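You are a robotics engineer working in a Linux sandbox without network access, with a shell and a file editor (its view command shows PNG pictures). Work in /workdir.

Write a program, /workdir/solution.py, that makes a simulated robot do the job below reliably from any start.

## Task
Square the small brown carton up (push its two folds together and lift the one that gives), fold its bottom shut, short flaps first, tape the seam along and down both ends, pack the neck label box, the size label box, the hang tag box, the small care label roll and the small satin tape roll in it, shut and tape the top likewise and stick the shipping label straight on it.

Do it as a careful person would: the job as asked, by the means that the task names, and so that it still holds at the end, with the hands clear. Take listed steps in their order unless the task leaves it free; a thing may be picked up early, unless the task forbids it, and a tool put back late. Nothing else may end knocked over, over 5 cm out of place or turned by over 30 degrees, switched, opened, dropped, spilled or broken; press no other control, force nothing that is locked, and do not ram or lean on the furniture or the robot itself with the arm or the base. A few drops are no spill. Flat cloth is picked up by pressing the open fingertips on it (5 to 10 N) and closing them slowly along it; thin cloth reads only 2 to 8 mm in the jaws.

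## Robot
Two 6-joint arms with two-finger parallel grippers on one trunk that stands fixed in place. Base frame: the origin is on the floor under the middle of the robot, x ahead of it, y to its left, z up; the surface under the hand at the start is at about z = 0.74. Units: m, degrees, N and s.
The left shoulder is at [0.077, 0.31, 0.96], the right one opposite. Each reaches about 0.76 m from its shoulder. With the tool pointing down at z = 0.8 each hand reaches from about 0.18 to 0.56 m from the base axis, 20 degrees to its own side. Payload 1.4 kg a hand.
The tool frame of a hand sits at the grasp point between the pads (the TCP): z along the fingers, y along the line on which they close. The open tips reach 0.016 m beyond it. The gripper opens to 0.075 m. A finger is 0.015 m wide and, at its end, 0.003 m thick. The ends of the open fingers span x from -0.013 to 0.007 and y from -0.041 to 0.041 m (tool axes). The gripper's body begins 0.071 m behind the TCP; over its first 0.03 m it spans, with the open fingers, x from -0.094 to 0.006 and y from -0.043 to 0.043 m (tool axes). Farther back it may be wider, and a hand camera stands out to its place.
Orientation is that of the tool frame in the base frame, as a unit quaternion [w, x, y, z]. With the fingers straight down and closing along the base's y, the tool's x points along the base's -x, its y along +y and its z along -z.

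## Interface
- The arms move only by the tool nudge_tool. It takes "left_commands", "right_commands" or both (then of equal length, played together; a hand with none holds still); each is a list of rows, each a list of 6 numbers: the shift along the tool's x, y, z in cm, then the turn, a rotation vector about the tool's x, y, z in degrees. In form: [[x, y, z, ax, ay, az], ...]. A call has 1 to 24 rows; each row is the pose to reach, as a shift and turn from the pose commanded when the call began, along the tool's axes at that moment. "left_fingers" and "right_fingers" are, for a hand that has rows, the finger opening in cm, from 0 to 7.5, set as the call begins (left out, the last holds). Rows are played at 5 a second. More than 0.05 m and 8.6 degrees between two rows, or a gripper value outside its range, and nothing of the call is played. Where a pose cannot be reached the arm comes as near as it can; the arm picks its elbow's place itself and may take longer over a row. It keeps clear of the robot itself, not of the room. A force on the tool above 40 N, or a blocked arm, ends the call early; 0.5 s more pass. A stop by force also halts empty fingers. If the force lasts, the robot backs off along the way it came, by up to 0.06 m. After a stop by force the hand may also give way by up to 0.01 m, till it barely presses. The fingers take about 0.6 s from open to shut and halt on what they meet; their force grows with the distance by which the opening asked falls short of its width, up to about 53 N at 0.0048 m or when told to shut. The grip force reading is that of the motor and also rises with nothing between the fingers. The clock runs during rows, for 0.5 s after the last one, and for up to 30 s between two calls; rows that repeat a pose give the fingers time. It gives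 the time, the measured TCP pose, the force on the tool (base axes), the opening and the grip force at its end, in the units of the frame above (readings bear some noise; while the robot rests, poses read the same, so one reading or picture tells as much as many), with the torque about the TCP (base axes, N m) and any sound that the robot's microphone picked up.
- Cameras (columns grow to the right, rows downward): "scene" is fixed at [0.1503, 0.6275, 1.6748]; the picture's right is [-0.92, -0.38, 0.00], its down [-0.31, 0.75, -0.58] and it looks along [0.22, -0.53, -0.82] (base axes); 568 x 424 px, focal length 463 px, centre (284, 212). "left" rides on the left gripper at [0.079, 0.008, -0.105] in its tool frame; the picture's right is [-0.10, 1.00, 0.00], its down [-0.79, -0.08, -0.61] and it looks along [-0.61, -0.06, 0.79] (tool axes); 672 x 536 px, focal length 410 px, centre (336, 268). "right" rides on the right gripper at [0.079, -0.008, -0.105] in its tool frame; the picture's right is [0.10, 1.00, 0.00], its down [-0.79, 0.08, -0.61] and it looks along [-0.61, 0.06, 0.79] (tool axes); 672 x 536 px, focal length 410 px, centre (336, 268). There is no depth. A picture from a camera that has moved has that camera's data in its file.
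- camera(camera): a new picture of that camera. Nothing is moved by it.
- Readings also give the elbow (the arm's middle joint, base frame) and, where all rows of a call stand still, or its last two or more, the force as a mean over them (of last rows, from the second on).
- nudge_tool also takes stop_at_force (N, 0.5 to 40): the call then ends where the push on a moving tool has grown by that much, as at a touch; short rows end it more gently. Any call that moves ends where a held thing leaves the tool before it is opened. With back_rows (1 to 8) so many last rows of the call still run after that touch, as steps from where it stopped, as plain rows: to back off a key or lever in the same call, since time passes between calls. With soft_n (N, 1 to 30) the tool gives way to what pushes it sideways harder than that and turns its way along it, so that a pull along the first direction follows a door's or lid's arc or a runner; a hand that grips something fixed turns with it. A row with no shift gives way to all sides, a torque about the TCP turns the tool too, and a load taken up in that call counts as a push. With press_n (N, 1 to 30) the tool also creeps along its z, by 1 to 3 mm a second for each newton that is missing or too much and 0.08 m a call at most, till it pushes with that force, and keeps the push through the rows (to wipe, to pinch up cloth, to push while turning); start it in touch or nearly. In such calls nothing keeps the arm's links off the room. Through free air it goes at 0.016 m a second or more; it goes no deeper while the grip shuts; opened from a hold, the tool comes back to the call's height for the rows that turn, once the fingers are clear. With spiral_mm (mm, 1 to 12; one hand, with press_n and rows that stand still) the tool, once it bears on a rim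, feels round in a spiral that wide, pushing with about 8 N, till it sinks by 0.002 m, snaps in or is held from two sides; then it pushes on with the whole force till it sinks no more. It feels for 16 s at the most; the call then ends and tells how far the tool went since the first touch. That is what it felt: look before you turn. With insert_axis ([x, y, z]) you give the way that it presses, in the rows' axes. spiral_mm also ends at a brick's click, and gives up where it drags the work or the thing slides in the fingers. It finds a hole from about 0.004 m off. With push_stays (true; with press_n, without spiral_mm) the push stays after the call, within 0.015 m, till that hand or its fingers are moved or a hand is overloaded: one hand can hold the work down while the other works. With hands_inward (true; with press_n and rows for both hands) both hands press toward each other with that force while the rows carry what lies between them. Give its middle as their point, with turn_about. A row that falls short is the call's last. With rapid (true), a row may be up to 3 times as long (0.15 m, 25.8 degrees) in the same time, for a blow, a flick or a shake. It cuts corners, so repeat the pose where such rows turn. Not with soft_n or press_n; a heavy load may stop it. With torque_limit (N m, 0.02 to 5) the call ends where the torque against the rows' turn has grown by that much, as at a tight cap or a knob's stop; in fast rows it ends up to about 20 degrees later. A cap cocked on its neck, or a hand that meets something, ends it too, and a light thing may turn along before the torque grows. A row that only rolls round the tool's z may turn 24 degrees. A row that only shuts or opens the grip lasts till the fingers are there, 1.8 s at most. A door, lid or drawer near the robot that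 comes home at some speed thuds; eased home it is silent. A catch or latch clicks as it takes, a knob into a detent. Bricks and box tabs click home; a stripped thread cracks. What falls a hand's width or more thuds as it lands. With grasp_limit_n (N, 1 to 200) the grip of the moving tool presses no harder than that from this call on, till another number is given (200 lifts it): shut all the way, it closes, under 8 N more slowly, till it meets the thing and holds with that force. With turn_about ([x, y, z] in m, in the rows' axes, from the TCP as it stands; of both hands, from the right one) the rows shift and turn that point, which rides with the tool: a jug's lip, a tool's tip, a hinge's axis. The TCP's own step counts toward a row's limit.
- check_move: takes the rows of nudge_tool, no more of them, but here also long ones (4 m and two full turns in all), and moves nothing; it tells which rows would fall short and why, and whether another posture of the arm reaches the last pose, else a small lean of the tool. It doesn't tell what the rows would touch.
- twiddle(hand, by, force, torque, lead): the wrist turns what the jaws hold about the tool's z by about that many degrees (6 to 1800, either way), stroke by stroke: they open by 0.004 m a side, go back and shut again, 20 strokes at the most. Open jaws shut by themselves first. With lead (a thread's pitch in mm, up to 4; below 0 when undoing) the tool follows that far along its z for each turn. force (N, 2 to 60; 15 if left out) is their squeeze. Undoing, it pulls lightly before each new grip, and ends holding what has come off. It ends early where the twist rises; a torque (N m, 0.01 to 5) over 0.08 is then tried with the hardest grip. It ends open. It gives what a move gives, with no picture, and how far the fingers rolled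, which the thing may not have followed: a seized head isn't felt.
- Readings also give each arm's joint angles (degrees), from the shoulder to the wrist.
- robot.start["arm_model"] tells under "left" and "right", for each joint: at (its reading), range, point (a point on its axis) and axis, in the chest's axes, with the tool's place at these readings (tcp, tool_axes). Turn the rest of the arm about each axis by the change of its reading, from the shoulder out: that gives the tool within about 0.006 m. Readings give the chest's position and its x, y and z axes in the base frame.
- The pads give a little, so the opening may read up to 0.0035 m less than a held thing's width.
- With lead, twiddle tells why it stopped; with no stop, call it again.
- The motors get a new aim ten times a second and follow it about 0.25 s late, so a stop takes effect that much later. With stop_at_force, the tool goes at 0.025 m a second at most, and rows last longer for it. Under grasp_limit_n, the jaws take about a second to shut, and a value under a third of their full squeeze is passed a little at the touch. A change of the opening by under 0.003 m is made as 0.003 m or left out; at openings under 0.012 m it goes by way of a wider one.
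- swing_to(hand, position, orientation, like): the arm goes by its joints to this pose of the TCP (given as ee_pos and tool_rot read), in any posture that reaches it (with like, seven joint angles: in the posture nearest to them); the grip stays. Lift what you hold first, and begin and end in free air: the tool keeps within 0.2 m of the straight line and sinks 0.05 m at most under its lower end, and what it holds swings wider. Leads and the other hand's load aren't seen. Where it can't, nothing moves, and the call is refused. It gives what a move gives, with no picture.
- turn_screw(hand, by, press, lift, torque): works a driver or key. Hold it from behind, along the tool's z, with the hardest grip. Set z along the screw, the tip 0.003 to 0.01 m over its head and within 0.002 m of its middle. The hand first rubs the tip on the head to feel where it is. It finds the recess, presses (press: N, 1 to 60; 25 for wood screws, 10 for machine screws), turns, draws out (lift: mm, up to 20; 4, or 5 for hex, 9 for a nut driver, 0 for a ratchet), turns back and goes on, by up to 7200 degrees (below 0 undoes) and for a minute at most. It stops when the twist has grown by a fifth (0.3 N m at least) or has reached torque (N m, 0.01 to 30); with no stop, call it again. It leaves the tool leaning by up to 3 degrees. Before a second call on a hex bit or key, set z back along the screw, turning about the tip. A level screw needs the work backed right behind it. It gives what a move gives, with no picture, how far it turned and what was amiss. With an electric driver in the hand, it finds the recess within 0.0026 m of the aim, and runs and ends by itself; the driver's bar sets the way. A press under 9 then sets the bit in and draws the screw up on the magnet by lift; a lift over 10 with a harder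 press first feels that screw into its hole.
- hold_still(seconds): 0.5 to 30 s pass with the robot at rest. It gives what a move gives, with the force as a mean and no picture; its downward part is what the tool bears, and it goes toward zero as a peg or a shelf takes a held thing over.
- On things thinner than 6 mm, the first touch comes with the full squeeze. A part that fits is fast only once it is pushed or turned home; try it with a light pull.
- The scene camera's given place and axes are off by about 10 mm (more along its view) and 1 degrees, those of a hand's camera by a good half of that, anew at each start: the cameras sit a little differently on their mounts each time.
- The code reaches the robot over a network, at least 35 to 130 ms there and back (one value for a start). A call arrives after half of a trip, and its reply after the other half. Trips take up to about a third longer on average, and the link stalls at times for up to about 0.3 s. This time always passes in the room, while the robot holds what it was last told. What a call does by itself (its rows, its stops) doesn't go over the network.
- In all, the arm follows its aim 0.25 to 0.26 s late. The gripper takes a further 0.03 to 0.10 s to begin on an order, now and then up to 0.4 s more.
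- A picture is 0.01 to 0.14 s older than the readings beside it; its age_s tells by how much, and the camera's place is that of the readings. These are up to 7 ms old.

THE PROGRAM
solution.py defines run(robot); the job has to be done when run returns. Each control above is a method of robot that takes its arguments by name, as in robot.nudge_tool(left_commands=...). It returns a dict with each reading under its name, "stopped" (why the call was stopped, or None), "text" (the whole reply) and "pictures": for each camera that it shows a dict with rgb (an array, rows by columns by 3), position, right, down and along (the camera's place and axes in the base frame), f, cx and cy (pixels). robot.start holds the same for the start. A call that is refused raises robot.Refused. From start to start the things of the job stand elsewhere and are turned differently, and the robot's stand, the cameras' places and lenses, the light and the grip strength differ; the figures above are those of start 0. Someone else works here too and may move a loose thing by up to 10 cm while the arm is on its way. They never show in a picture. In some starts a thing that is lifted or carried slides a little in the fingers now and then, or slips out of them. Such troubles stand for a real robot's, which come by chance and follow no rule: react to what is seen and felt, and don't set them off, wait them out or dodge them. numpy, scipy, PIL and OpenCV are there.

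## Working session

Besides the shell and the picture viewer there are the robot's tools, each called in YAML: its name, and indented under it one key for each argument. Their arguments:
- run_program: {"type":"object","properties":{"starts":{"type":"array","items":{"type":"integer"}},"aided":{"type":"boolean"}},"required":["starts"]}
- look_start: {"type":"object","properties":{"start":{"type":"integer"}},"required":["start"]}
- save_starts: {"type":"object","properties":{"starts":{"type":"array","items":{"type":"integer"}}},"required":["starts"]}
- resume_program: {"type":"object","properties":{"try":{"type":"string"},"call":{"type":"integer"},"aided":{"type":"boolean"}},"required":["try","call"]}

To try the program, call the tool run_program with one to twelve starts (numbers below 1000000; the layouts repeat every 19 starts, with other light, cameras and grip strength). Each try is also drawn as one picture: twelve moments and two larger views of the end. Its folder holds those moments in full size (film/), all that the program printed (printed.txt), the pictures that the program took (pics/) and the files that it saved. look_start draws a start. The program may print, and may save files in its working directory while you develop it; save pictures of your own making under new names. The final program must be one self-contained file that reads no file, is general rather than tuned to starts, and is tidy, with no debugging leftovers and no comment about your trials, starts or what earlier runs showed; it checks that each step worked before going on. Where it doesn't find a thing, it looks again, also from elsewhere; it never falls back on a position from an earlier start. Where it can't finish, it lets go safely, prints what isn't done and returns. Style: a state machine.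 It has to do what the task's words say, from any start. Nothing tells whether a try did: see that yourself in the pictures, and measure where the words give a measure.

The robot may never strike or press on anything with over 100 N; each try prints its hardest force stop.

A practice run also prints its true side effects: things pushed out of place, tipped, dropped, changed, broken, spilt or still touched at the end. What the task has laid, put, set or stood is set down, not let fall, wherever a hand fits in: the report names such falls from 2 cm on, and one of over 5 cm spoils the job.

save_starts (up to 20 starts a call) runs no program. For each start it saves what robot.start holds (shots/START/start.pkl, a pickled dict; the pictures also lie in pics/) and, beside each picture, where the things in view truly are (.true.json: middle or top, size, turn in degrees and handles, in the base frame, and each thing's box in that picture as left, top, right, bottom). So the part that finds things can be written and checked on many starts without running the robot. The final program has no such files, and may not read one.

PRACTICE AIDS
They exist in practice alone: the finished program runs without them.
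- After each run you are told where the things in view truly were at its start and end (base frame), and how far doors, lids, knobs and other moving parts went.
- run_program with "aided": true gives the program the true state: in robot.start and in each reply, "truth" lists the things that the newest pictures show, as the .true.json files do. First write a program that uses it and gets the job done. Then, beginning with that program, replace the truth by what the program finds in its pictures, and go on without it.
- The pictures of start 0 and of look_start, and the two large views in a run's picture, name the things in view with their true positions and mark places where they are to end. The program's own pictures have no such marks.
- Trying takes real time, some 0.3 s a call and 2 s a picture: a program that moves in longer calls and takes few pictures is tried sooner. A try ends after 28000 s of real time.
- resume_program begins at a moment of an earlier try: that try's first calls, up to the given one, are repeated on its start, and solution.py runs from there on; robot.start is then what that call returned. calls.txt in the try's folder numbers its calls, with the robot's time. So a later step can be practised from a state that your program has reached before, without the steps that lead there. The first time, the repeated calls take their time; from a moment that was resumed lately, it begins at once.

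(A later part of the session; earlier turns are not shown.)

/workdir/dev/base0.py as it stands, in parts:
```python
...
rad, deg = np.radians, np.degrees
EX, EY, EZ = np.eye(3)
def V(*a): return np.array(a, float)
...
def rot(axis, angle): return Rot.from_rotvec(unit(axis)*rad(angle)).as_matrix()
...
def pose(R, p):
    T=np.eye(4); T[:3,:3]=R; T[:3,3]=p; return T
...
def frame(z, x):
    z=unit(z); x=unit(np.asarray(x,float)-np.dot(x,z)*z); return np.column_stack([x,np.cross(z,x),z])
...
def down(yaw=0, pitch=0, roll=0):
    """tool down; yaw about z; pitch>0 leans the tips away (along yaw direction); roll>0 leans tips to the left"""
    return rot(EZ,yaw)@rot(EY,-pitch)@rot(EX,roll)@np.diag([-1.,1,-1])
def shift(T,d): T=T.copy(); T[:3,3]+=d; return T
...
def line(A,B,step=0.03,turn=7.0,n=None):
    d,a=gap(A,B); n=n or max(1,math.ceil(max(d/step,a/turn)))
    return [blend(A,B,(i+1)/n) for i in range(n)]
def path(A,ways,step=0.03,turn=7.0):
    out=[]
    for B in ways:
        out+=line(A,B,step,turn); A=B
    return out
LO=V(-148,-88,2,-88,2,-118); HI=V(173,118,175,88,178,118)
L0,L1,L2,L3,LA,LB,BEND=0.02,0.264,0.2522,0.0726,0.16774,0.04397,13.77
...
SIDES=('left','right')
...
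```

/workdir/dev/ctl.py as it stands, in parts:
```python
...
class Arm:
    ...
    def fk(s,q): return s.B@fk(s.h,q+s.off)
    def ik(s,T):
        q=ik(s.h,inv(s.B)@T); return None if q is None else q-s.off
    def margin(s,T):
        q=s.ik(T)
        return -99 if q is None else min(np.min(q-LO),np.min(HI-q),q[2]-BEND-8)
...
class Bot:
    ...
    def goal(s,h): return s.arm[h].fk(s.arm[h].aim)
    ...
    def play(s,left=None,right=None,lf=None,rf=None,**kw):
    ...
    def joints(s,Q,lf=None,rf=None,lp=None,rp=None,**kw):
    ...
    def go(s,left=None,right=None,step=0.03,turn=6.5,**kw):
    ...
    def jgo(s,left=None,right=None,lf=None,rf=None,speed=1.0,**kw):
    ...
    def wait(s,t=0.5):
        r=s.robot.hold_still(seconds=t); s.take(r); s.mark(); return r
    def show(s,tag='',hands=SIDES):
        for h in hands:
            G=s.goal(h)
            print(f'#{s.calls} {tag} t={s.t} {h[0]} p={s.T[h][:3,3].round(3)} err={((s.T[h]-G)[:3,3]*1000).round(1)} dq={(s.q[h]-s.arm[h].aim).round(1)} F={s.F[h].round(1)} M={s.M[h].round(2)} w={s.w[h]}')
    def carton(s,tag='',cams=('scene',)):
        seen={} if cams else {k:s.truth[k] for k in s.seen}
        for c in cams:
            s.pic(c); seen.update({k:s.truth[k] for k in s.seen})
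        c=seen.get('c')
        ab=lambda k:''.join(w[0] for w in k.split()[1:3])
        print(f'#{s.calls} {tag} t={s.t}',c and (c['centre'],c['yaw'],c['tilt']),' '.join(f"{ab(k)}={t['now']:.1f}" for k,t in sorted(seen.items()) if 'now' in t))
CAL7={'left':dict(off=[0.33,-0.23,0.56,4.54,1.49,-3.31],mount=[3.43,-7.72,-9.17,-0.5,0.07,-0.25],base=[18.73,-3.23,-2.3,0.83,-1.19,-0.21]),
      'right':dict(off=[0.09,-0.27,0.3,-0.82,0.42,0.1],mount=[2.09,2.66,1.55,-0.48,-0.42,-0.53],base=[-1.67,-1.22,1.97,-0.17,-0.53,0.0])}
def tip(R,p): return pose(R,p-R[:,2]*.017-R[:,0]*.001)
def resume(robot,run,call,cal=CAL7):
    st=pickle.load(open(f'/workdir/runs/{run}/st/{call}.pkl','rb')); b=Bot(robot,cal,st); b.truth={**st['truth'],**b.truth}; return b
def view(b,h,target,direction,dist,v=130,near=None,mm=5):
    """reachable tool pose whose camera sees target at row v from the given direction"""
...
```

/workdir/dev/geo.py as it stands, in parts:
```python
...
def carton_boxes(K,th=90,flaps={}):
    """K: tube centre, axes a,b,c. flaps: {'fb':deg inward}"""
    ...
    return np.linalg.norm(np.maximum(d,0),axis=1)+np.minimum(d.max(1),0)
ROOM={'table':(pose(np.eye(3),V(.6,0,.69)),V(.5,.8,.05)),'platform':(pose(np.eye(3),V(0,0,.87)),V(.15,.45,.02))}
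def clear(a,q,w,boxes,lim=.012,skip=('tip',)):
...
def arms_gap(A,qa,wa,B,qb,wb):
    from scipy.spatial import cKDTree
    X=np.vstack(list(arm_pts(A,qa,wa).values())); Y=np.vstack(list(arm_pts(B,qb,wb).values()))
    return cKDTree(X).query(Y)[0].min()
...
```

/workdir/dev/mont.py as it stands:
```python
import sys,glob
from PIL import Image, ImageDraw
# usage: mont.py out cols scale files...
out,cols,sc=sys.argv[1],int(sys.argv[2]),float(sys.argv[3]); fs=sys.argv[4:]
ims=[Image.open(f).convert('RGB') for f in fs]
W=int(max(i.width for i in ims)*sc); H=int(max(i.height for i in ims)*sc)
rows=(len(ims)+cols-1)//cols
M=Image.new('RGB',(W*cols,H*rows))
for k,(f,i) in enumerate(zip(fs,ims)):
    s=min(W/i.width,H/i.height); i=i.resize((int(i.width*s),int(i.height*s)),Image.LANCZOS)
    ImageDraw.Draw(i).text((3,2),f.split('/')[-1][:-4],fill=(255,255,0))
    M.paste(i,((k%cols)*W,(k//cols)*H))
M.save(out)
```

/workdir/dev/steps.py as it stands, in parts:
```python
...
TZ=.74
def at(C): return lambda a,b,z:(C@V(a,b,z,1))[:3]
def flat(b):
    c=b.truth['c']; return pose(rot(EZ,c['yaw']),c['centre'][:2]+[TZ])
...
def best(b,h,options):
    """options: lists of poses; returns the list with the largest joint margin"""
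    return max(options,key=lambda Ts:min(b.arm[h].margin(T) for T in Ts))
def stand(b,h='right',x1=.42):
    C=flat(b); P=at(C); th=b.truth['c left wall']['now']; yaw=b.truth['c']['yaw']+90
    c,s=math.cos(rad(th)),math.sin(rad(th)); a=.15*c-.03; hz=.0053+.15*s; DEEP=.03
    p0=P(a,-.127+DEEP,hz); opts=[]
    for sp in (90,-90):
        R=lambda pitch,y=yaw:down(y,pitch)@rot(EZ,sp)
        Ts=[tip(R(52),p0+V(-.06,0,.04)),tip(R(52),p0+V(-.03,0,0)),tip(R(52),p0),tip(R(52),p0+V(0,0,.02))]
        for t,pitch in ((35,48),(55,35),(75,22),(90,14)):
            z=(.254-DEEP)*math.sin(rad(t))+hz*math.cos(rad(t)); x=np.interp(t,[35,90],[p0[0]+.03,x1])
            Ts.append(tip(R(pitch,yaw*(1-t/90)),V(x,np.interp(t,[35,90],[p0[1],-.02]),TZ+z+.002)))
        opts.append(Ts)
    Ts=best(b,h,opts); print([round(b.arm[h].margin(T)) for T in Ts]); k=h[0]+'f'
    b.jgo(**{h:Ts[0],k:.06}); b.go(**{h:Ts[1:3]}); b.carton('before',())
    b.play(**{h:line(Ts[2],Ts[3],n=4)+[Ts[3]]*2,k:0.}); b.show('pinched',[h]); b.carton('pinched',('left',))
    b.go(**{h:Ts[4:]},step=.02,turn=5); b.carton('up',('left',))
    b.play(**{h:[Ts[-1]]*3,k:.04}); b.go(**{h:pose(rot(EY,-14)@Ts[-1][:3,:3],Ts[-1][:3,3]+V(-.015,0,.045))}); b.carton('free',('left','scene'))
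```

View /workdir/runs/018_start7/film.png

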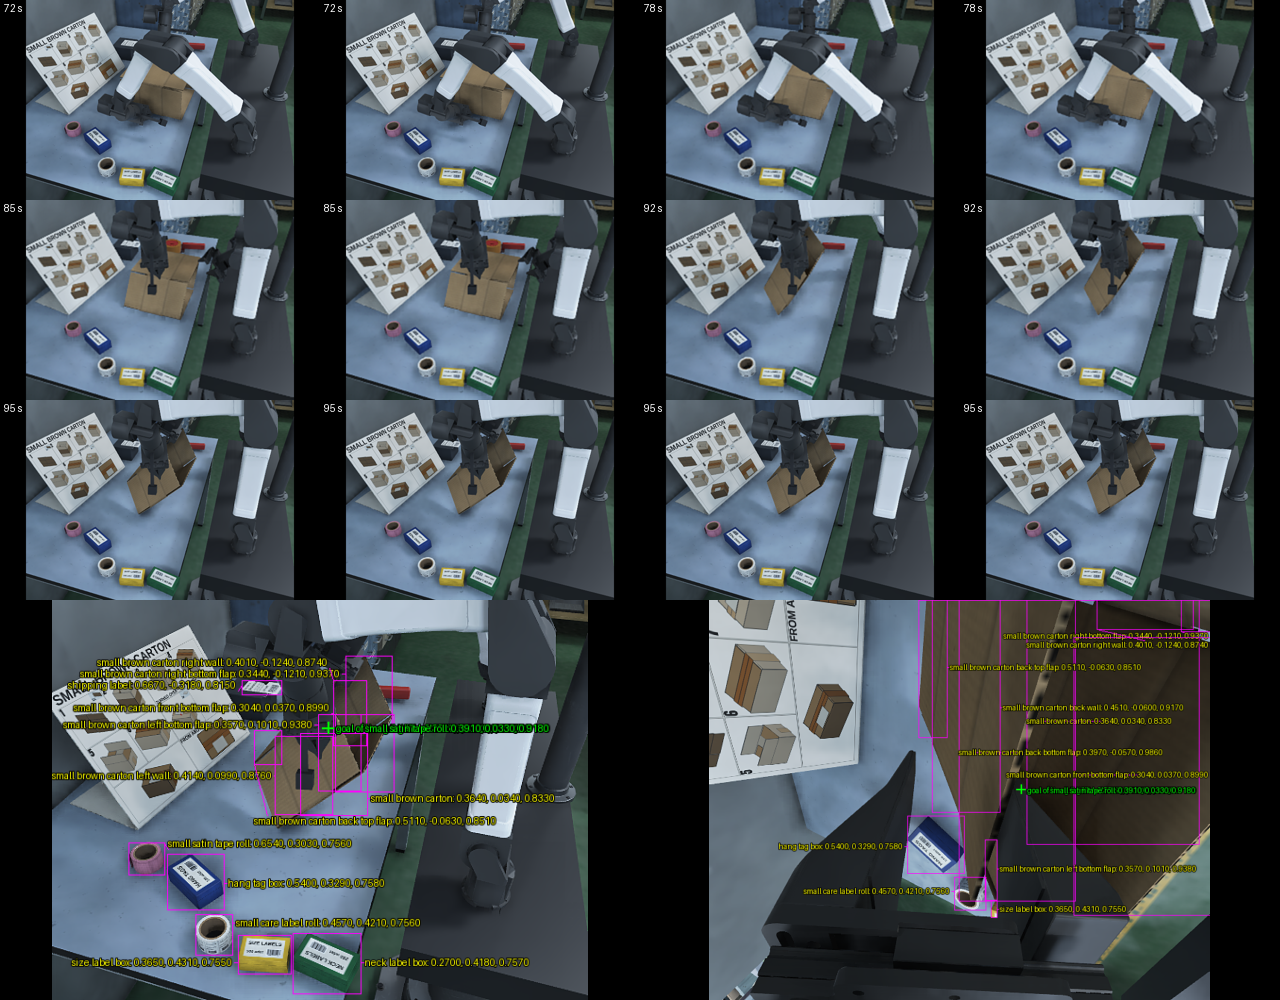

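```bash
cd /workdir
python3 - <<'E'
s=open('dev/steps.py').read()
i=s.index('def stand(')
s=s[:i]+'''def stand_path(b,h,C,th,x1,y1,g,sp,t0=35):
    P=at(C); yaw=deg(math.atan2(C[1,0],C[0,0]))+90
    c,s=math.cos(rad(th)),math.sin(rad(th)); a=.15*c; hz=.0053+.15*s; DEEP=.03
    p0=P(a,-.127+DEEP,hz)
    R=lambda t,y=yaw:rot(EZ,y)@rot(EY,t)@rot(EZ,g)@frame(EX,EY*sp)
    Ts=[tip(R(t0),p0+V(-.06,0,.04)),tip(R(t0),p0+V(-.035,-.01,0)),tip(R(t0),p0),tip(R(t0),p0+V(0,0,.045))]
    for t,z in ((42,.24),(60,.275),(80,.265),(93,.245),(93,.222)):
        u=np.interp(t,[35,80],[0,1]); Ts.append(tip(R(t,yaw*(1-u)),V(p0[0]+(x1-p0[0])*u,p0[1]+(y1-p0[1])*u,TZ+z)))
    Ts.append(shift(Ts[-1],-Ts[-1][:3,2]*.05+V(0,0,.005)))
    return Ts
def stand(b,h='right',x1=.45,y1=-.05):
    Ts=best(b,h,[stand_path(b,h,flat(b),b.truth['c left wall']['now'],x1,y1,g,sp) for g in (20,30,40,50) for sp in (1,-1)])
    print([round(b.arm[h].margin(T)) for T in Ts],Ts[-1][:3,:3].round(2)); k=h[0]+'f'
    b.jgo(**{h:Ts[0],k:.06}); b.go(**{h:Ts[1:3]}); b.carton('before',())
    b.play(**{h:line(Ts[2],Ts[3],n=4)+[Ts[3]]*2,k:0.}); b.show('pinched',[h]); b.carton('pinched',())
    b.go(**{h:Ts[4:-2]},step=.02,turn=5); b.carton('up',('left',)); b.show('up',[h])
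    b.go(**{h:Ts[-2]},step=.01); b.carton('down',()); b.show('down',[h])
    b.play(**{h:[Ts[-2]]*3,k:.04}); b.go(**{h:Ts[-1]}); b.carton('free',('left','scene'))
'''
open('dev/steps.py','w').write(s)
E
cat > solution.py <<'E'
import sys; sys.path.insert(0,'/workdir/dev')
from steps import *
def run(robot):
    b=resume(robot,'014_start7',47)
    b.jgo(left=view(b,'left',V(.38,-.03,.86),V(.15,-.9,-.45),.45,v=200),right=tip(down(20,30),V(.36,-.25,.96)))
    stand(b)
E
python3 dev/dry.py 014_start7 47 | head -8; cd dev; python3 - <<'E'
from steps import *
class B: pass
b=B(); b.arm={h:Arm(h,CAL7[h]) for h in SIDES}
C=pose(rot(EZ,-93),V(.405,.006,.74))
for x1,y1 in ((.45,-.05),(.42,-.05),(.42,-.1),(.45,-.1)):
  for g in (20,30,40,50):
    for sp in (1,-1):
        Ts=stand_path(b,'right',C,53,x1,y1,g,sp); m=[round(b.arm['right'].margin(T)) for T in Ts]
        if min(m)>-20: print(x1,y1,g,sp,m)
E
```

```text
  >48 ['']
[5, -2, 4, 9, 29, 58, 31, 16, 21, 8] [[-0.03 -1.   -0.04]
 [-0.77  0.    0.64]
 [-0.64  0.05 -0.76]]
  >49 ['']
  >50 ['']
#50 before t=8.4 ([0.405, 0.006, 0.742], -93.0, 0) bb=0.0 bt=0.0 bw=127.0 fb=0.1 ft=0.3 lb=0.0 lt=0.0 lw=53.0 rb=0.1
  >51 ['']
0.45 -0.05 20 1 [-15, -6, -1, -1, 0, 2, 6, 6, 7, -2]
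0.45 -0.05 30 1 [-3, -8, -1, 4, 6, 6, 9, 9, 9, 8]
0.45 -0.05 30 -1 [13, 6, 10, 16, 36, 51, 22, 4, 11, -5]
0.45 -0.05 40 1 [-8, -9, -1, 2, 10, 9, 10, 10, 10, 16]
0.45 -0.05 40 -1 [5, -2, 4, 9, 29, 58, 31, 16, 21, 8]
0.45 -0.05 50 1 [-10, -11, 2, 3, 13, 11, 11, 10, 10, 19]
0.45 -0.05 50 -1 [-2, -8, -1, 4, 24, 56, 40, 26, 31, 17]
0.42 -0.05 20 1 [-15, -6, -1, -1, -1, 1, 4, 6, 5, 3]
0.42 -0.05 20 -1 [23, 16, 19, 24, 43, 43, 17, 0, 7, -11]
0.42 -0.05 30 1 [-3, -8, -1, 4, 5, 5, 7, 8, 8, 12]
0.42 -0.05 30 -1 [13, 6, 10, 16, 35, 51, 26, 11, 17, 4]
0.42 -0.05 40 1 [-8, -9, -1, 2, 10, 8, 9, 9, 9, 15]
0.42 -0.05 40 -1 [5, -2, 4, 9, 29, 58, 34, 21, 26, 13]
0.42 -0.05 50 1 [-10, -11, 2, 3, 12, 10, 9, 9, 9, 18]
0.42 -0.05 50 -1 [-2, -8, -1, 4, 24, 53, 43, 31, 36, 22]
0.42 -0.1 20 1 [-15, -6, -1, -1, 1, 6, 12, 10, 13, 2]
0.42 -0.1 20 -1 [23, 16, 19, 24, 42, 43, 18, 3, 9, -6]
0.42 -0.1 30 1 [-3, -8, -1, 4, 7, 10, 15, 16, 16, 8]
0.42 -0.1 30 -1 [13, 6, 10, 16, 34, 50, 24, 10, 16, 2]
0.42 -0.1 40 1 [-8, -9, -1, 2, 11, 13, 18, 19, 19, 13]
0.42 -0.1 40 -1 [5, -2, 4, 9, 28, 56, 30, 17, 22, 8]
0.42 -0.1 50 1 [-10, -11, 2, 3, 14, 16, 21, 21, 21, 17]
0.42 -0.1 50 -1 [-2, -8, -1, 4, 23, 52, 36, 23, 28, 13]
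0.45 -0.1 20 1 [-15, -6, -1, -1, 1, 7, 13, 6, 11, -3]
0.45 -0.1 30 1 [-3, -8, -1, 4, 7, 11, 16, 12, 17, 4]
0.45 -0.1 30 -1 [13, 6, 10, 16, 35, 50, 21, 5, 11, -5]
0.45 -0.1 40 1 [-8, -9, -1, 2, 11, 14, 19, 19, 19, 10]
0.45 -0.1 40 -1 [5, -2, 4, 9, 28, 55, 28, 12, 18, 3]
0.45 -0.1 50 1 [-10, -11, 2, 3, 14, 16, 21, 21, 21, 14]
0.45 -0.1 50 -1 [-2, -8, -1, 4, 24, 52, 33, 19, 24, 9]dry ok, t= 17.400000000000002
```

```bash
cd /workdir; sed -i "s/def stand(b,h='right',x1=.45,y1=-.05)/def stand(b,h='right',x1=.425,y1=-.05)/" dev/steps.py; python3 dev/dry.py 014_start7 47 -q
```

```text
dry ok, t= 17.200000000000003
```

resume_program:
  try: "014_start7"
  call: 47
  aided: true

```text
start 7: the program ran to its end; ended at 98 s after 11 calls; force stops 0; side effects: none; picture: runs/019_start7/film.png
truly, at the start (base frame, m): small brown carton middle [0.335, -0.004, 0.742], turned -87.0 degrees; neck label box middle [0.322, 0.181, 0.757], turned -19.0 degrees; small brown carton inside top [0.29, -0.006, 0.818], turned -87.0 degrees; size label box middle [0.365, 0.431, 0.755], turned -167.0 degrees; hang tag box middle [0.584, 0.002, 0.758], turned -90.0 degrees; small care label roll middle [0.416, 0.265, 0.756], turned -94.0 degrees; small satin tape roll middle [0.654, 0.303, 0.756], turned -13.0 degrees; shipping label middle [0.667, -0.318, 0.815], turned -88.0 degrees; small brown carton front bottom flap middle [0.246, -0.008, 0.742], turned to 0.0 degrees (shut 90.0, open 0.0); small brown carton left bottom flap middle [0.248, 0.027, 0.748], turned to 0.0 degrees (shut 90.0, open 0.0); small brown carton left wall middle [0.333, 0.032, 0.748], turned to 2.0 degrees (shut 90.0, open 0.0); small brown carton back bottom flap middle [0.254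, -0.158, 0.751], turned to 0.0 degrees (shut 90.0, open 0.0); small brown carton back wall middle [0.343, -0.153, 0.751], turned to 178.0 degrees (shut 90.0, open 0.0); small brown carton left top flap middle [0.418, 0.036, 0.748], turned to 0.0 degrees (shut 90.0, open 0.0); small brown carton front top flap middle [0.423, 0.001, 0.742], turned to 0.0 degrees (shut 90.0, open 0.0); small brown carton back top flap middle [0.431, -0.148, 0.751], turned to 0.0 degrees (shut 90.0, open 0.0)
truly, at the end (base frame, m): small brown carton middle [0.321, 0.065, 0.866], turned -90.0 degrees; neck label box middle [0.27, 0.418, 0.757], turned -10.0 degrees; small brown carton inside top [0.397, 0.065, 0.911], turned -90.0 degrees; size label box middle [0.365, 0.431, 0.755], turned -167.0 degrees; hang tag box middle [0.54, 0.329, 0.758], turned -28.0 degrees; small care label roll middle [0.457, 0.421, 0.756], turned -94.0 degrees; small satin tape roll middle [0.654, 0.303, 0.756], turned -13.0 degrees; shipping label middle [0.667, -0.318, 0.815], turned -88.0 degrees; small brown carton back bottom flap middle [0.432, -0.043, 0.955], turned to -5.3 degrees (shut 90.0, open 0.0); small brown carton right bottom flap middle [0.373, -0.1, 0.951], turned to 0.1 degrees (shut 90.0, open 0.0); small brown carton left bottom flap middle [0.376, 0.123, 0.951], turned to 0.0 degrees (shut 90.0, open 0.0); small brown carton right wall middle [0.373, -0.1, 0.866], turned to 43.9 degrees (shut 90.0, open 0.0); small brown carton front bottom flap middle [0.321, 0.065, 0.955], turned to 0.1 degrees (shut 90.0, open 0.0); small brown carton left wall middle [0.376, 0.123, 0.866], turned to 43.9 degrees (shut 90.0, open 0.0); small brown carton back top flap middle [0.428, -0.043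, 0.778], turned to 0.0 degrees (shut 90.0, open 0.0); small brown carton right top flap middle [0.374, -0.099, 0.782], turned to 1.3 degrees (shut 90.0, open 0.0)
truly, parts that move: small brown carton front bottom flap turns from 90 (shut) to 0 (open) degrees: 0 at the start, 0 to 0.1 on the way, 0.1 at the end; small brown carton left bottom flap turns from 90 (shut) to 0 (open) degrees: 0 at the start, 0 to 0 on the way, 0 at the end; small brown carton left wall turns from 90 (shut) to 0 (open) degrees: 2 at the start, 2 to 115.2 on the way, 43.9 at the end; small brown carton back bottom flap turns from 90 (shut) to 0 (open) degrees: 0 at the start, -13.4 to 0 on the way, -5.3 at the end; small brown carton back wall turns from 90 (shut) to 0 (open) degrees: 178 at the start, 64.8 to 178 on the way, 136.1 at the end; small brown carton left top flap turns from 90 (shut) to 0 (open) degrees: 0 at the start, 0 to 0 on the way, 0 at the end; small brown carton front top flap turns from 90 (shut) to 0 (open) degrees: 0 at the start, 0 to 0 on the way, 0 at the end; small brown carton back top flap turns from 90 (shut) to 0 (open) degrees: 0 at the start, 0 to 0 on the way, 0 at the end
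[13, 6, 10, 16, 35, 51, 25, 10, 16, 2] [[-0.03 -1.   -0.05]
 [-0.87  0.    0.5 ]
 [-0.5   0.05 -0.86]]
#50 before t=87.6 ([0.405, 0.006, 0.742], -93.0, 0) bb=0.0 bt=0.0 bw=127.0 fb=0.1 lb=0.0 lw=53.0 rb=0.1 rt=0.0 rw=53.0
#51 pinched t=89.4 r p=[ 0.294 -0.082  0.924] err=[3.7 4.3 5.3] dq=[-0.3  0.5  0.5 -3.6 -0.2 -0.8] F=[-0.5  0.4 -5.3] M=[ 0.3  -0.31 -0.03] w=0.0027
#51 pinched t=89.4 ([0.377, 0.038, 0.781], -95.0, 20) bb=-13.4 bt=0.0 bw=143.5 fb=0.1 lb=0.0 rb=0.1 rt=1.3 rw=36.5
#53 up t=93.2 ([0.34, 0.063, 0.867], -91.0, 82) bb=-8.0 bt=0.0 bw=136.0 fb=0.1 lb=0.0 lw=44.0 rb=0.1 rw=44.0
#53 up t=93.2 r p=[ 0.441 -0.049  1.004] err=[15.6  8.2  3.7] dq=[-0.3 -0.1  0.2 -4.5 -0.8  0.4] F=[-8.7 -3.9 -4.8] M=[ 0.36 -0.1  -0.21] w=0.0027
#54 down t=94.5 ([0.321, 0.066, 0.867], -90.0, 90) bb=-2.3 bt=-0.0 bw=137.0 fb=0.1 lb=0.0 lw=43.0 rb=0.1 rw=43.0
#54 down t=94.5 r p=[ 0.429 -0.049  0.988] err=[ 3.1  8.2 10.8] dq=[-0.2 -1.1  0.2 -2.  -2.6  0.2] F=[10.   4.1  7.2] M=[-0.12  0.25 -0.03] w=0.0027
#58 free t=97.8 ([0.321, 0.065, 0.866], -90.0, 90) bb=-5.3 bt=0.0 bw=136.1 fb=0.1 lb=0.0 lw=43.9 rb=0.1 rt=1.3 rw=43.9
```

```bash
cd /workdir
cat >> dev/steps.py <<'E'
from geo import carton_boxes, clear, arms_gap, draw
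def upK(x,y,psi): return pose(rot(EZ,psi)@np.column_stack([-EY,-EZ,EX]),V(x,y,TZ+.127))
def standing(b):
    c=b.truth['c']; th=next(b.truth[k]['now'] for k in ('c left wall','c right wall') if k in b.seen); psi=c['yaw']+90
    p=V(*c['centre'])+rot(EZ,psi)@V(.00175+.075*math.sin(rad(th)),-.075*math.cos(rad(th)),0)
    return p[0],p[1],psi,th
def pinch_pose(h,x,y,psi,th,pitch,depth=.028,along=0.):
    T,half=carton_boxes(upK(x,y,psi),th)[h[0]+'b']; yaw=psi+th-90
    return tip(down(yaw,pitch),T[:3,3]+EZ*(half[1]-depth)+rot(EZ,yaw)@V(along,0,0))
E
cd dev; python3 - <<'E'
from steps import *
A={h:Arm(h,CAL7[h]) for h in SIDES}
import itertools
s0=(.375,.011,0,44)
for pl,pr in ((15,15),(25,25),(35,35),(25,15),(25,5)):
    P=dict(left=pl,right=pr)
    print(pl,pr,'start',[round(A[h].margin(pinch_pose(h,*s0,P[h]))) for h in SIDES],[round(A[h].margin(shift(pinch_pose(h,*s0,P[h]),EZ*.04))) for h in SIDES])
    for th in (90,130,160,170):
        r=[]
        for x,y,psi in itertools.product((.33,.36,.39,.42),(-.04,0,.04),range(-80,21,10)):
            T={h:pinch_pose(h,x,y,psi,th,P[h]) for h in SIDES}; m=min(A[h].margin(T[h]) for h in SIDES)
            if m>5: r.append((round(m),x,y,psi,round(1000*arms_gap(A['left'],A['left'].ik(T['left']),0,A['right'],A['right'].ik(T['right']),0))))
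        print('  ',th,sorted([v for v in r if v[-1]>30],reverse=True)[:4])
E
```

```text
15 15 start [29, 9] [20, 0]
   90 [(24, 0.36, -0.04, 10, 79), (24, 0.36, -0.04, 0, 66), (24, 0.33, 0, 10, 68), (24, 0.33, -0.04, 10, 75)]
   130 [(24, 0.36, 0.04, -20, 79), (24, 0.33, 0.04, -20, 78), (24, 0.33, 0, -30, 83), (23, 0.36, 0.04, -10, 74)]
   160 []
   170 []
25 25 start [41, 11] [32, 1]
   90 [(35, 0.42, -0.04, 0, 74), (35, 0.39, -0.04, 0, 69), (35, 0.36, -0.04, 0, 62), (34, 0.39, 0, 10, 76)]
   130 [(33, 0.42, 0.04, -30, 82), (33, 0.39, 0.04, -20, 81), (33, 0.39, 0.04, -30, 80), (33, 0.36, 0.04, -20, 77)]
   160 []
   170 []
35 35 start [54, 11] [45, 1]
   90 [(48, 0.42, -0.04, 0, 75), (47, 0.42, 0.04, 10, 76), (47, 0.39, -0.04, 0, 68), (46, 0.42, 0, 0, 72)]
   130 [(46, 0.42, 0.04, -30, 83), (45, 0.39, 0.04, -30, 81), (45, 0.39, 0, -30, 81), (44, 0.42, 0, -30, 83)]
   160 [(42, 0.42, 0.04, -60, 48), (40, 0.39, 0.04, -60, 48), (40, 0.36, 0.04, -50, 48), (40, 0.36, 0, -60, 48)]
   170 [(39, 0.42, 0.04, -70, 37), (39, 0.39, 0.04, -70, 37), (38, 0.36, 0.04, -60, 37), (38, 0.36, 0, -70, 37)]
25 15 start [41, 9] [32, 0]
   90 [(25, 0.33, -0.04, 10, 82), (24, 0.36, -0.04, 20, 89), (24, 0.36, -0.04, 10, 84), (24, 0.36, -0.04, 0, 79)]
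   130 [(26, 0.36, -0.04, -20, 43), (26, 0.33, -0.04, -20, 37), (25, 0.39, -0.04, -20, 49), (25, 0.39, -0.04, -30, 60)]
   160 []
   170 []
25 5 start [41, 7] [32, -3]
   90 [(15, 0.33, -0.04, -10, 78), (14, 0.36, -0.04, -10, 82), (14, 0.36, -0.04, -20, 80), (14, 0.33, -0.04, 10, 96)]
   130 [(15, 0.36, -0.04, -30, 33), (15, 0.36, -0.04, -40, 46), (15, 0.33, 0, -30, 37), (15, 0.33, -0.04, 0, 42)]
   160 []
   170 []
```

```bash
cd /workdir; cat >> dev/steps.py <<'E'
def pinches(s,pitch=35): return {h:pinch_pose(h,*s,pitch) for h in SIDES}
def shear(b,states,pitch=35):
    W=[]
    for s0,s1 in zip(states,states[1:]):
        s0,s1=np.array(s0),np.array(s1); d=np.abs(s1-s0); n=int(max(1,d[0]/.02,d[1]/.02,d[2]/5,abs((s1-s0)[2:].sum())/5))+1
        W+=[pinches(s0+(s1-s0)*(i+1)/n,pitch) for i in range(n)]
    b.play(left=[w['left'] for w in W],right=[w['right'] for w in W])
def grab(b,s):
    P=pinches(s); b.go(**P,step=.015); b.play(left=[P['left']]*4,right=[P['right']]*4,lf=0,rf=0)
def loose(b,w=.04): b.play(left=[b.goal('left')]*3,right=[b.goal('right')]*3,lf=w,rf=w)
E
cat > solution.py <<'E'
import sys; sys.path.insert(0,'/workdir/dev')
from steps import *
def run(robot):
    b=resume(robot,'019_start7',58)
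    s=standing(b); P=pinches(s); print(s)
    b.jgo(**{h:shift(P[h],V(0,0,.035)) for h in SIDES},lf=.04,rf=.04)
    grab(b,s); b.show('grab'); b.carton('grab',('scene',))
    for top,psi,back in ((135,-30,65),(155,-50,80),(168,-62,90)):
        shear(b,[s,(.40,.02,0,90),(.40,.02,psi,top)]); b.show(top); b.carton(top,())
        shear(b,[(.40,.02,psi,top),(.40,.02,0,back)]); b.carton('back',())
        loose(b); b.carton('loose',()); b.wait(3); b.carton('later',())
        s=standing(b)
        if top<168: grab(b,s)
    b.go(**{h:shift(b.goal(h),V(0,0,.04)) for h in SIDES}); b.carton('end',('scene','left','right'))
E
python3 dev/dry.py 019_start7 58 -q
```

```text
dry ok, t= 49.6
```

resume_program:
  try: "019_start7"
  call: 58
  aided: true

```text
start 7: the program crashed; ended at 118 s after 8 calls; force stops 0; side effects: none; picture: runs/020_start7/film.png
truly, at the start (base frame, m): small brown carton middle [0.335, -0.004, 0.742], turned -87.0 degrees; neck label box middle [0.322, 0.181, 0.757], turned -19.0 degrees; small brown carton inside top [0.29, -0.006, 0.818], turned -87.0 degrees; size label box middle [0.365, 0.431, 0.755], turned -167.0 degrees; hang tag box middle [0.584, 0.002, 0.758], turned -90.0 degrees; small care label roll middle [0.416, 0.265, 0.756], turned -94.0 degrees; small satin tape roll middle [0.654, 0.303, 0.756], turned -13.0 degrees; shipping label middle [0.667, -0.318, 0.815], turned -88.0 degrees; small brown carton front bottom flap middle [0.246, -0.008, 0.742], turned to 0.0 degrees (shut 90.0, open 0.0); small brown carton left bottom flap middle [0.248, 0.027, 0.748], turned to 0.0 degrees (shut 90.0, open 0.0); small brown carton left wall middle [0.333, 0.032, 0.748], turned to 2.0 degrees (shut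 90.0, open 0.0); small brown carton back bottom flap middle [0.254, -0.158, 0.751], turned to 0.0 degrees (shut 90.0, open 0.0); small brown carton back wall middle [0.343, -0.153, 0.751], turned to 178.0 degrees (shut 90.0, open 0.0); small brown carton left top flap middle [0.418, 0.036, 0.748], turned to 0.0 degrees (shut 90.0, open 0.0); small brown carton front top flap middle [0.423, 0.001, 0.742], turned to 0.0 degrees (shut 90.0, open 0.0); small brown carton back top flap middle [0.431, -0.148, 0.751], turned to 0.0 degrees (shut 90.0, open 0.0)
truly, at the end (base frame, m): small brown carton middle [0.509, -0.026, 0.862], turned 161.0 degrees; neck label box middle [0.27, 0.418, 0.757], turned -10.0 degrees; size label box middle [0.365, 0.431, 0.755], turned -167.0 degrees; hang tag box middle [0.54, 0.329, 0.758], turned -28.0 degrees; small care label roll middle [0.457, 0.421, 0.756], turned -94.0 degrees; small satin tape roll middle [0.654, 0.303, 0.756], turned -13.0 degrees; shipping label middle [0.667, -0.318, 0.815], turned -88.0 degrees; small brown carton front bottom flap middle [0.48, -0.11, 0.865], turned to -0.8 degrees (shut 90.0, open 0.0); small brown carton right top flap middle [0.387, 0.105, 0.801], turned to 1.0 degrees (shut 90.0, open 0.0); small brown carton right bottom flap middle [0.33, -0.055, 0.806], turned to 0.1 degrees (shut 90.0, open 0.0); small brown carton front top flap middle [0.539, 0.058, 0.859], turned to 1.3 degrees (shut 90.0, open 0.0); small brown carton right wall middle [0.358, 0.025, 0.804], turned to 50.0 degrees (shut 90.0, open 0.0); small brown carton back bottom flap middle [0.388, -0.081, 0.743], turned to -3.5 degrees (shut 90.0, open 0.0); small brown carton left bottom flap middle [0.54, -0.128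, 0.804], turned to 0.9 degrees (shut 90.0, open 0.0); small brown carton back top flap middle [0.447, 0.087, 0.742], turned to 1.5 degrees (shut 90.0, open 0.0); small brown carton back wall middle [0.417, 0.003, 0.743], turned to 130.0 degrees (shut 90.0, open 0.0)
truly, parts that move: small brown carton front bottom flap turns from 90 (shut) to 0 (open) degrees: 0 at the start, -0.8 to 0.1 on the way, -0.8 at the end; small brown carton left bottom flap turns from 90 (shut) to 0 (open) degrees: 0 at the start, 0 to 1.2 on the way, 0.9 at the end; small brown carton left wall turns from 90 (shut) to 0 (open) degrees: 2 at the start, 2 to 115.2 on the way, 64.2 at the end; small brown carton back bottom flap turns from 90 (shut) to 0 (open) degrees: 0 at the start, -13.4 to 0 on the way, -3.5 at the end; small brown carton back wall turns from 90 (shut) to 0 (open) degrees: 178 at the start, 64.8 to 178 on the way, 130 at the end; small brown carton left top flap turns from 90 (shut) to 0 (open) degrees: 0 at the start, -1.2 to 0 on the way, -1.2 at the end; small brown carton front top flap turns from 90 (shut) to 0 (open) degrees: 0 at the start, 0 to 1.3 on the way, 1.3 at the end; small brown carton back top flap turns from 90 (shut) to 0 (open) degrees: 0 at the start, 0 to 1.5 on the way, 1.5 at the end
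(np.float64(0.374755137120686), np.float64(0.010958666623975218), 0.0, 43.9)
#61 grab t=105.8 l p=[0.37  0.129 0.975] err=[-0.1  0.1 -1.4] dq=[ 0.2 -0.1  0.4 -0.4  0.5  0.3] F=[-0.2  2.2  2.9] M=[ 0.03  0.03 -0.12] w=0.0
#61 grab t=105.8 r p=[ 0.37  -0.099  0.991] err=[ 3.  -5.4 14.3] dq=[ 0.2 -1.8 -0.1  0.4  2.5  0.3] F=[1.4 0.1 4.9] M=[-0.14  0.08  0.04] w=0.0
#62 grab t=105.8 ([0.489, 0.067, 0.907], 174.0, 111) bb=-8.9 bw=120.6 fb=-0.8 ft=1.3 lb=1.2 rb=0.1 rt=1.3 rw=59.4
#63 135 t=109.9 l p=[0.447 0.113 0.976] err=[ 1.  -1.6 -0.8] dq=[ 0.   0.3 -0.2 -0.3 -0.3 -0.6] F=[-6.3  6.3 -4. ] M=[-0.08  0.01 -0.1 ] w=0.0
#63 135 t=109.9 r p=[ 0.337 -0.079  0.972] err=[ 0.3  0.7 -5. ] dq=[-0.1  0.8  0.1 -0.2 -0.3  0.2] F=[5.  4.4 2.7] M=[-0.08  0.04 -0.08] w=0.0
#63 135 t=109.9 ([0.509, -0.026, 0.862], 161.0, 178) bb=-3.5 bt=1.5 bw=130.0 fb=-0.8 ft=1.3 lt=-1.2 rb=0.1 rt=1.0 rw=50.0
#64 back t=112.5 ([0.509, -0.026, 0.862], 161.0, 178) bb=-3.5 bt=1.5 bw=130.0 fb=-0.8 ft=1.3 lb=0.9 rb=0.1 rt=1.0 rw=50.0
#65 loose t=114.3 ([0.509, -0.026, 0.862], 161.0, 178) bb=-3.5 bt=1.5 bw=130.0 fb=-0.8 ft=1.3 lb=0.9 rb=0.1 rt=1.0 rw=50.0
#66 later t=117.8 ([0.509, -0.026, 0.862], 161.0, 178) bb=-3.5 bt=1.5 bw=130.0 fb=-0.8 ft=1.3 lb=0.9 rb=0.1 rt=1.0 rw=50.0
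Traceback (most recent call last):
  File "solution.py", line 13, in run
    if top<168: grab(b,s)
                ~~~~^^^^^
  File "/workdir/dev/steps.py", line 98, in grab
    P=pinches(s); b.go(**P,step=.015); b.play(left=[P['left']]*4,right=[P['right']]*4,lf=0,rf=0)
                  ~~~~^^^^^^^^^^^^^^^
  File "/workdir/dev/ctl.py", line 114, in go
    return s.play(**a,**kw)
           ~~~~~~^^^^^^^^^^
  File "/workdir/dev/ctl.py", line 71, in play
    if bad: raise RuntimeError(f'{h} unreachable {bad[:2]} of {n}')
            ^^^^^^^^^^^^^^^^^^^^^^^^^^^^^^^^^^^^^^^^^^^^^^^^^^^^^^^
RuntimeError: left unreachable [(11, None), (12, None)] of 20
```

```bash
cd /workdir; ls runs/020_start7/film; cat runs/020_start7/calls.txt | tail -12 | cut -c1-200; python3 dev/mont.py tmp/m.png 3 0.6 runs/020_start7/film/0[0-5]*.png
```

```text
00_72s.png
01_78s.png
02_78s.png
03_86s.png
04_93s.png
05_98s.png
06_98s.png
07_104s.png
08_106s.png
09_112s.png
10_112s.png
11_118s.png
55 96.8 s nudge_tool
56 97.8 s nudge_tool
57 97.8 s camera
58 98.0 s camera
59 103.0 s nudge_tool
60 104.2 s nudge_tool
61 105.8 s nudge_tool
62 105.9 s camera
63 109.9 s nudge_tool
64 112.5 s nudge_tool
65 114.3 s nudge_tool
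66 117.8 s hold_still
```

View /workdir/tmp/m.png

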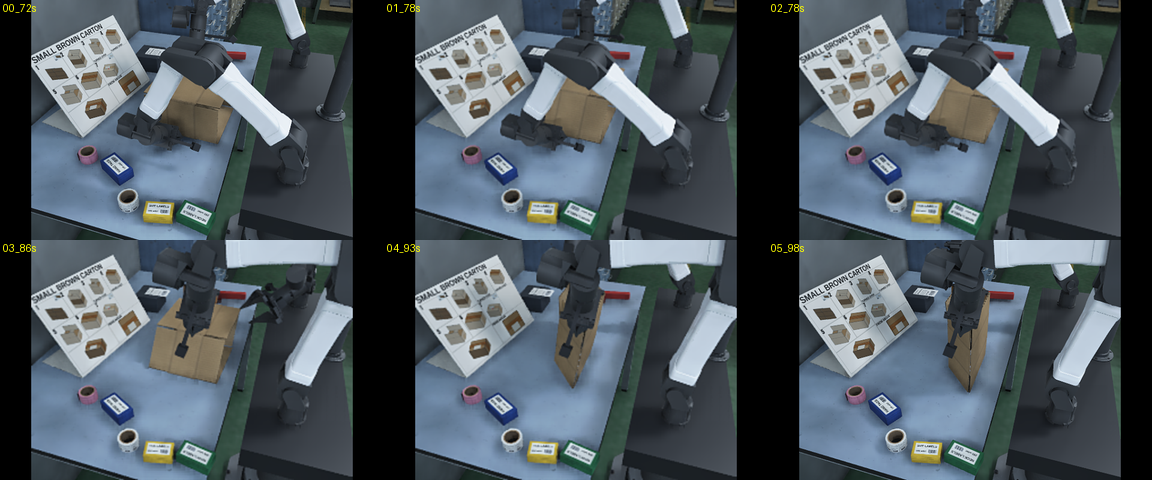

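```bash
cd /workdir; python3 dev/mont.py tmp/m.png 3 0.7 runs/020_start7/film/0[6-8]*.png
```

```text
(no output)
```

View /workdir/tmp/m.png

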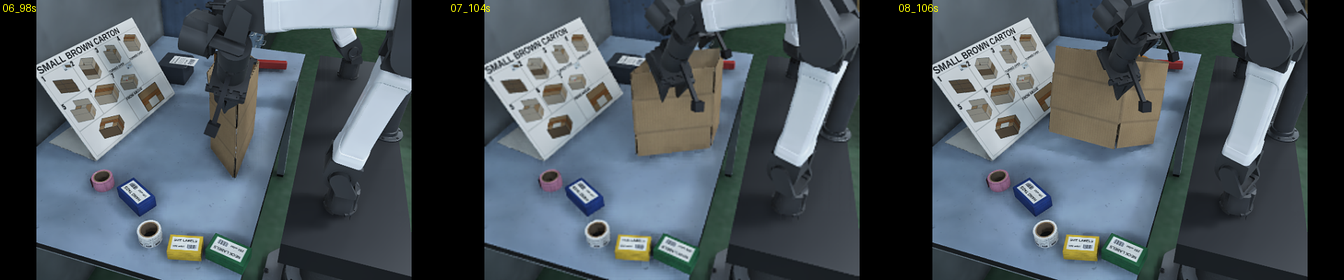

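```bash
cd /workdir; cat > dev/plan.py <<'E'
from ctl import *
import time
def chain(side, Q):
    """Tool frames and link points for many joint vectors at once."""
    s = 1 if side == 'left' else -1
    q = rad(np.atleast_2d(Q)); zero = 0*q[:,0]
    r = np.stack([np.cos(q[:,0]), -s*np.sin(q[:,0]), zero], 1); n = np.stack([-r[:,1], r[:,0], zero], 1)
    d = lambda a: r*np.sin(a)[:,None] + EZ*np.cos(a)[:,None]
    a = q[:,1:4].sum(1); S = V(0.06, s*0.3, 0.96) + L0*r; E = S + L1*d(q[:,1]); F = E + L2*d(q[:,1]+q[:,2]-rad(BEND))
    u, w = d(a), d(a+math.pi/2); W = F + L3*u
    b = (s*(q[:,4]-math.pi/2))[:,None]; z = u*np.cos(b) + n*np.sin(b)
    c = (-s*q[:,5])[:,None]; x = w*np.cos(c) + np.cross(z, w)*np.sin(c)
    return np.stack([x, np.cross(z, x), z], 2), W + LA*z + LB*x, S, E, F, W, w, n
def hand_balls(w):
    g = w*500; B = []
    for s in (1, -1):
        B += [(x, s*(g+y), z, r) for x,y,z,r in ((1.5,1.5,13,4.5),(0,2.5,5,6),(-1,3.5,-5,7),(-13,3.5,-5,7),(-3,6,-20,9),(-24,6,-20,9),(-6,10,-36,12),(-36,10,-36,12),(-8,14,-53,14),(-36,14,-53,14),(-62,14,-55,14),(-84,14,-58,13))]
    B += [(x, y, -77, 15) for x in (-83,-58,-32,-7) for y in (-32,-11,11,32)]
    B += [(-44, 0, z, 31) for z in (-112,-135,-158,-180)] + [(83,0,-122,21)] + [(x,0,-125,11) for x in (0,20,40,60)]
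    return np.array(B, float)/1000
def balls(arm, Q, w, held=None):
    R, p, S, E, F, W, wv, n = chain(arm.h, np.atleast_2d(Q)+arm.off)
    H = hand_balls(w) if held is None else np.vstack([hand_balls(w), held])
    X = [np.einsum('nij,kj->nki', R, H[:,:3]) + p[:,None]]
    links = [(W-wv*t, .032) for t in (.045, .075)] + [(F-wv*.06+n*t, .036) for t in (-.015, .015)]
    links += [(E+(F-wv*.06-E)*t, .036) for t in np.linspace(0,.85,6)] + [(S+(E-S)*t, .042) for t in (.45,.65,.85)]
    X = np.concatenate(X+[np.stack([c for c,_ in links], 1)], 1)
    return X@arm.B[:3,:3].T + arm.B[:3,3], np.r_[H[:,3], [r for _,r in links]]
ROOM={'table':(pose(np.eye(3),V(.6,0,.69)),V(.5,.9,.05)),'platform':(pose(np.eye(3),V(0,0,.87)),V(.15,.45,.02))}
def box_gaps(X, r, boxes):
    """Gap between each posture's balls and each box: (postures, boxes)."""
    out = []
    for T, half in boxes:
        d = np.abs((X-T[:3,3])@T[:3,:3]) - half
        out.append((np.sqrt((np.maximum(d,0)**2).sum(2)) + np.minimum(d.max(2),0) - r).min(1))
    return np.stack(out, 1)
def ball_gap(X, r, Y, ry):
    d2 = (X**2).sum(-1)[...,None] + (Y**2).sum(-1)[...,None,:] - 2*X@np.swapaxes(Y,-1,-2)
    return (np.sqrt(np.maximum(d2,0)) - r[:,None] - ry).min((-1,-2))
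REACH = V(.45,.45,.35,.25,.22,.1)*math.pi/180
def dense(qs, step=.012):
    out = [qs[0]]
    for a,b in zip(qs, qs[1:]):
        n = math.ceil(np.linalg.norm((b-a)*REACH)/step + 1e-9); out += [a+(b-a)*(i+1)/n for i in range(n)]
    return np.array(out)
def plan(arm, q0, q1, w, boxes, other=None, held=None, keep=.025, rng=np.random.default_rng(1), patience=1500):
    def gaps(Q):
        X, r = balls(arm, Q, w, held); g = box_gaps(X, r, boxes)
        return (g if other is None else np.c_[g, ball_gap(X, r, *other)]), X
    ends, XE = gaps(np.array([q0, q1]))
    def free(a, b):
        g, X = gaps(dense([a, b]))
        far = np.linalg.norm(X[:,None]-XE[None], axis=3).max(2)
        return np.all(g >= np.minimum(keep, (ends[None] - .003 + .2*far[:,:,None]).min(1)))
    if free(q0, q1): return [q0, q1]
    lo = np.maximum(LO+3, np.minimum(q0,q1)-V(35,45,45,50,45,60)); hi = np.minimum(HI-3, np.maximum(q0,q1)+V(35,45,45,50,45,60)); lo[2] = max(lo[2], BEND+14)
    trees = [([q0],[-1]), ([q1],[-1])]
    def grow(tree, q, limit):
        i = int(np.argmin(np.linalg.norm((np.array(tree[0])-q)*REACH, axis=1)))
        while True:
            d = q-tree[0][i]; L = np.linalg.norm(d*REACH); new = q if L < .06 else tree[0][i] + d*.06/L
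            if not free(tree[0][i], new): return False
            tree[0].append(new); tree[1].append(i); i = len(tree[0])-1; limit -= 1
            if L < .06 or limit == 0: return True
    for k in range(patience):
        A, B = trees[k%2], trees[1-k%2]
        if grow(A, rng.uniform(lo, hi), 2) and grow(B, A[0][-1], -1): break
    else: return None
    def back(tree):
        i, out = len(tree[0])-1, []
        while i >= 0: out.append(tree[0][i]); i = tree[1][i]
        return out
    way = back(trees[0])[::-1] + back(trees[1])[1:]
    for k in range(40):
        if len(way) < 3: break
        i, j = sorted(rng.uniform(0, len(way)-1, 2))
        if int(i) == int(j): continue
        a, b = (way[int(t)] + (way[int(t)+1]-way[int(t)])*(t%1) for t in (i, j))
        if free(a, b): way = way[:int(i)+1] + [a, b] + way[int(j)+1:]
    return way
def paced(side, way, speed=1.):
    """Joint rows along the way, evenly spaced at a step that a row allows."""
    Q = dense(way, .004); R, p = chain(side, Q)[:2]
    turn = deg(np.arccos(np.clip((np.einsum('nij,nij->n', R[1:], R[:-1])-1)/2, -1, 1)))
    t = np.r_[0, np.cumsum(np.maximum(np.maximum(np.linalg.norm(np.diff(p,axis=0),axis=1)/.042, turn/7.6), np.abs(np.diff(Q,axis=0)).max(1)/9)+1e-9)]/speed
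    n = math.ceil(t[-1]+.6); ts = np.minimum(np.arange(1, n+1)/(n-.6), 1)*t[-1]
    return list(np.column_stack([np.interp(ts, t, Q[:,j]) for j in range(6)]))
def travel(b, boxes, left=None, right=None, lf=None, rf=None, speed=1., **kw):
    t0=time.process_time()
    boxes = list({**ROOM, **boxes}.values()); G = {h:b.arm[h].ik(T) for h,T in (('left',left),('right',right)) if T is not None}
    for h in G:
        if G[h] is None or b.arm[h].margin(b.arm[h].fk(G[h]))<-1: raise RuntimeError(f'{h} unreachable {G[h]}')
    W = {h:max(b.w[h], f or 0) for h,f in (('left',lf),('right',rf))}; held = {h:getattr(b.arm[h],'held',None) for h in SIDES}
    for order in (list(G), list(G)[::-1]):
        now = {h:b.arm[h].aim for h in SIDES}; rows = {}
        for h in order:
            o = SIDES[h=='left']; Y, ry = balls(b.arm[o], now[o], W[o], held[o])
            way = plan(b.arm[h], now[h], G[h], W[h], boxes, (Y[0], ry), held[h])
            if way is None: break
            rows[h] = paced(h, way, speed); now[h] = G[h]
        else: break
    else: raise RuntimeError('no way')
    if len(order) == 2:
        h, o = order; pad = lambda Q, n: Q + [Q[-1]]*(n-len(Q))
        for delay in range(0, len(rows[h])+3, 2):
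            A, B = rows[h], [b.arm[o].aim]*delay + rows[o]; n = max(len(A), len(B)); A, B = pad(A, n), pad(B, n)
            g = ball_gap(*balls(b.arm[h], A, W[h], held[h]), *balls(b.arm[o], B, W[o], held[o]))
            if g.min() >= min(.04, g[0]-.003, g[-1]-.003): break
        rows = {h:A, o:B}
    if time.process_time()-t0>1: print('plan took',round(time.process_time()-t0,1))
    return b.joints(rows, lf, rf, **kw)
E
cat >> dev/steps.py <<'E'
from plan import travel, balls, box_gaps, ball_gap, ROOM
def things(b):
    out={}
    for k,t in b.truth.items():
        if 'size' in t and 'centre' in t and k!='c':
            out[k]=(pose(rot(EZ,t['yaw']),t['centre']),V(*t['size'])/2)
    out['feeder']=(pose(rot(EZ,2),V(.7,-.318,.777)),V(.07,.06,.038))
    out['board']=(pose(np.eye(3),V(.76,0,.9)),V(.1,.25,.16))
    return out
def lump(s,top=.254): return {'carton':(pose(rot(EZ,s[2]),V(s[0],s[1],TZ+top/2)),V(.075*math.sin(rad(s[3]))+.004,.114+.075*abs(math.cos(rad(s[3]))),top/2))}
E
cat > solution.py <<'E'
import sys; sys.path.insert(0,'/workdir/dev')
from steps import *
def run(robot):
    b=resume(robot,'019_start7',58)
    s=standing(b); P=pinches(s); print(s)
    travel(b,{**things(b),**lump(s)},**{h:shift(P[h],V(0,0,.045)) for h in SIDES},lf=.04,rf=.04); b.carton('above',())
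    grab(b,s); b.show('grab'); b.carton('grab',('scene',))
    for top,psi,back in ((135,-30,65),(155,-50,80),(168,-62,90)):
        shear(b,[s,(.40,.02,0,90),(.40,.02,psi,top)]); b.show(top); b.carton(top,())
        shear(b,[(.40,.02,psi,top),(.40,.02,0,back)]); b.carton('back',())
        loose(b); b.carton('loose',()); b.wait(3); b.carton('later',())
        s=standing(b)
        if top<168: grab(b,s)
    b.go(**{h:shift(b.goal(h),V(0,0,.04)) for h in SIDES}); b.carton('end',('scene','left','right'))
E
time python3 dev/dry.py 019_start7 58 | grep -v "^  >" | head -5; grep -n "CAL7\[" -r dev | head -2
```

```text
(np.float64(0.374755137120686), np.float64(0.010958666623975218), 0.0, 43.9)
#59 above t=5.2 ([0.321, 0.065, 0.866], -90.0, 90) bb=-5.3 bt=0.0 bw=136.1 fb=0.1 ft=0.3 lb=0.0 lt=0.0 lw=43.9 rb=0.1 rt=1.3 rw=43.9
#61 grab t=7.8 l p=[0.369 0.128 0.968] err=[-0.8 -0.2 -8.8] dq=[ 0.5  0.7  1.  -1.   0.9  0.8] F=[0 0 0] M=[0 0 0] w=0.0
#61 grab t=7.8 r p=[ 0.363 -0.09   0.979] err=[-4.2  3.9  2.1] dq=[ 0.5 -1.2  1.  -0.7 -0.9  0.8] F=[0 0 0] M=[0 0 0] w=0.0
#62 grab t=7.8 ([0.321, 0.065, 0.866], -90.0, 90) bb=-5.3 bt=0.0 bw=136.1 fb=0.1 ft=0.3 lb=0.0 lt=0.0 lw=43.9 rb=0.1 rt=1.3 rw=43.9dry ok, t= 49.800000000000004

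real	0m3.119s
user	0m1.297s
sys	0m0.162s
```

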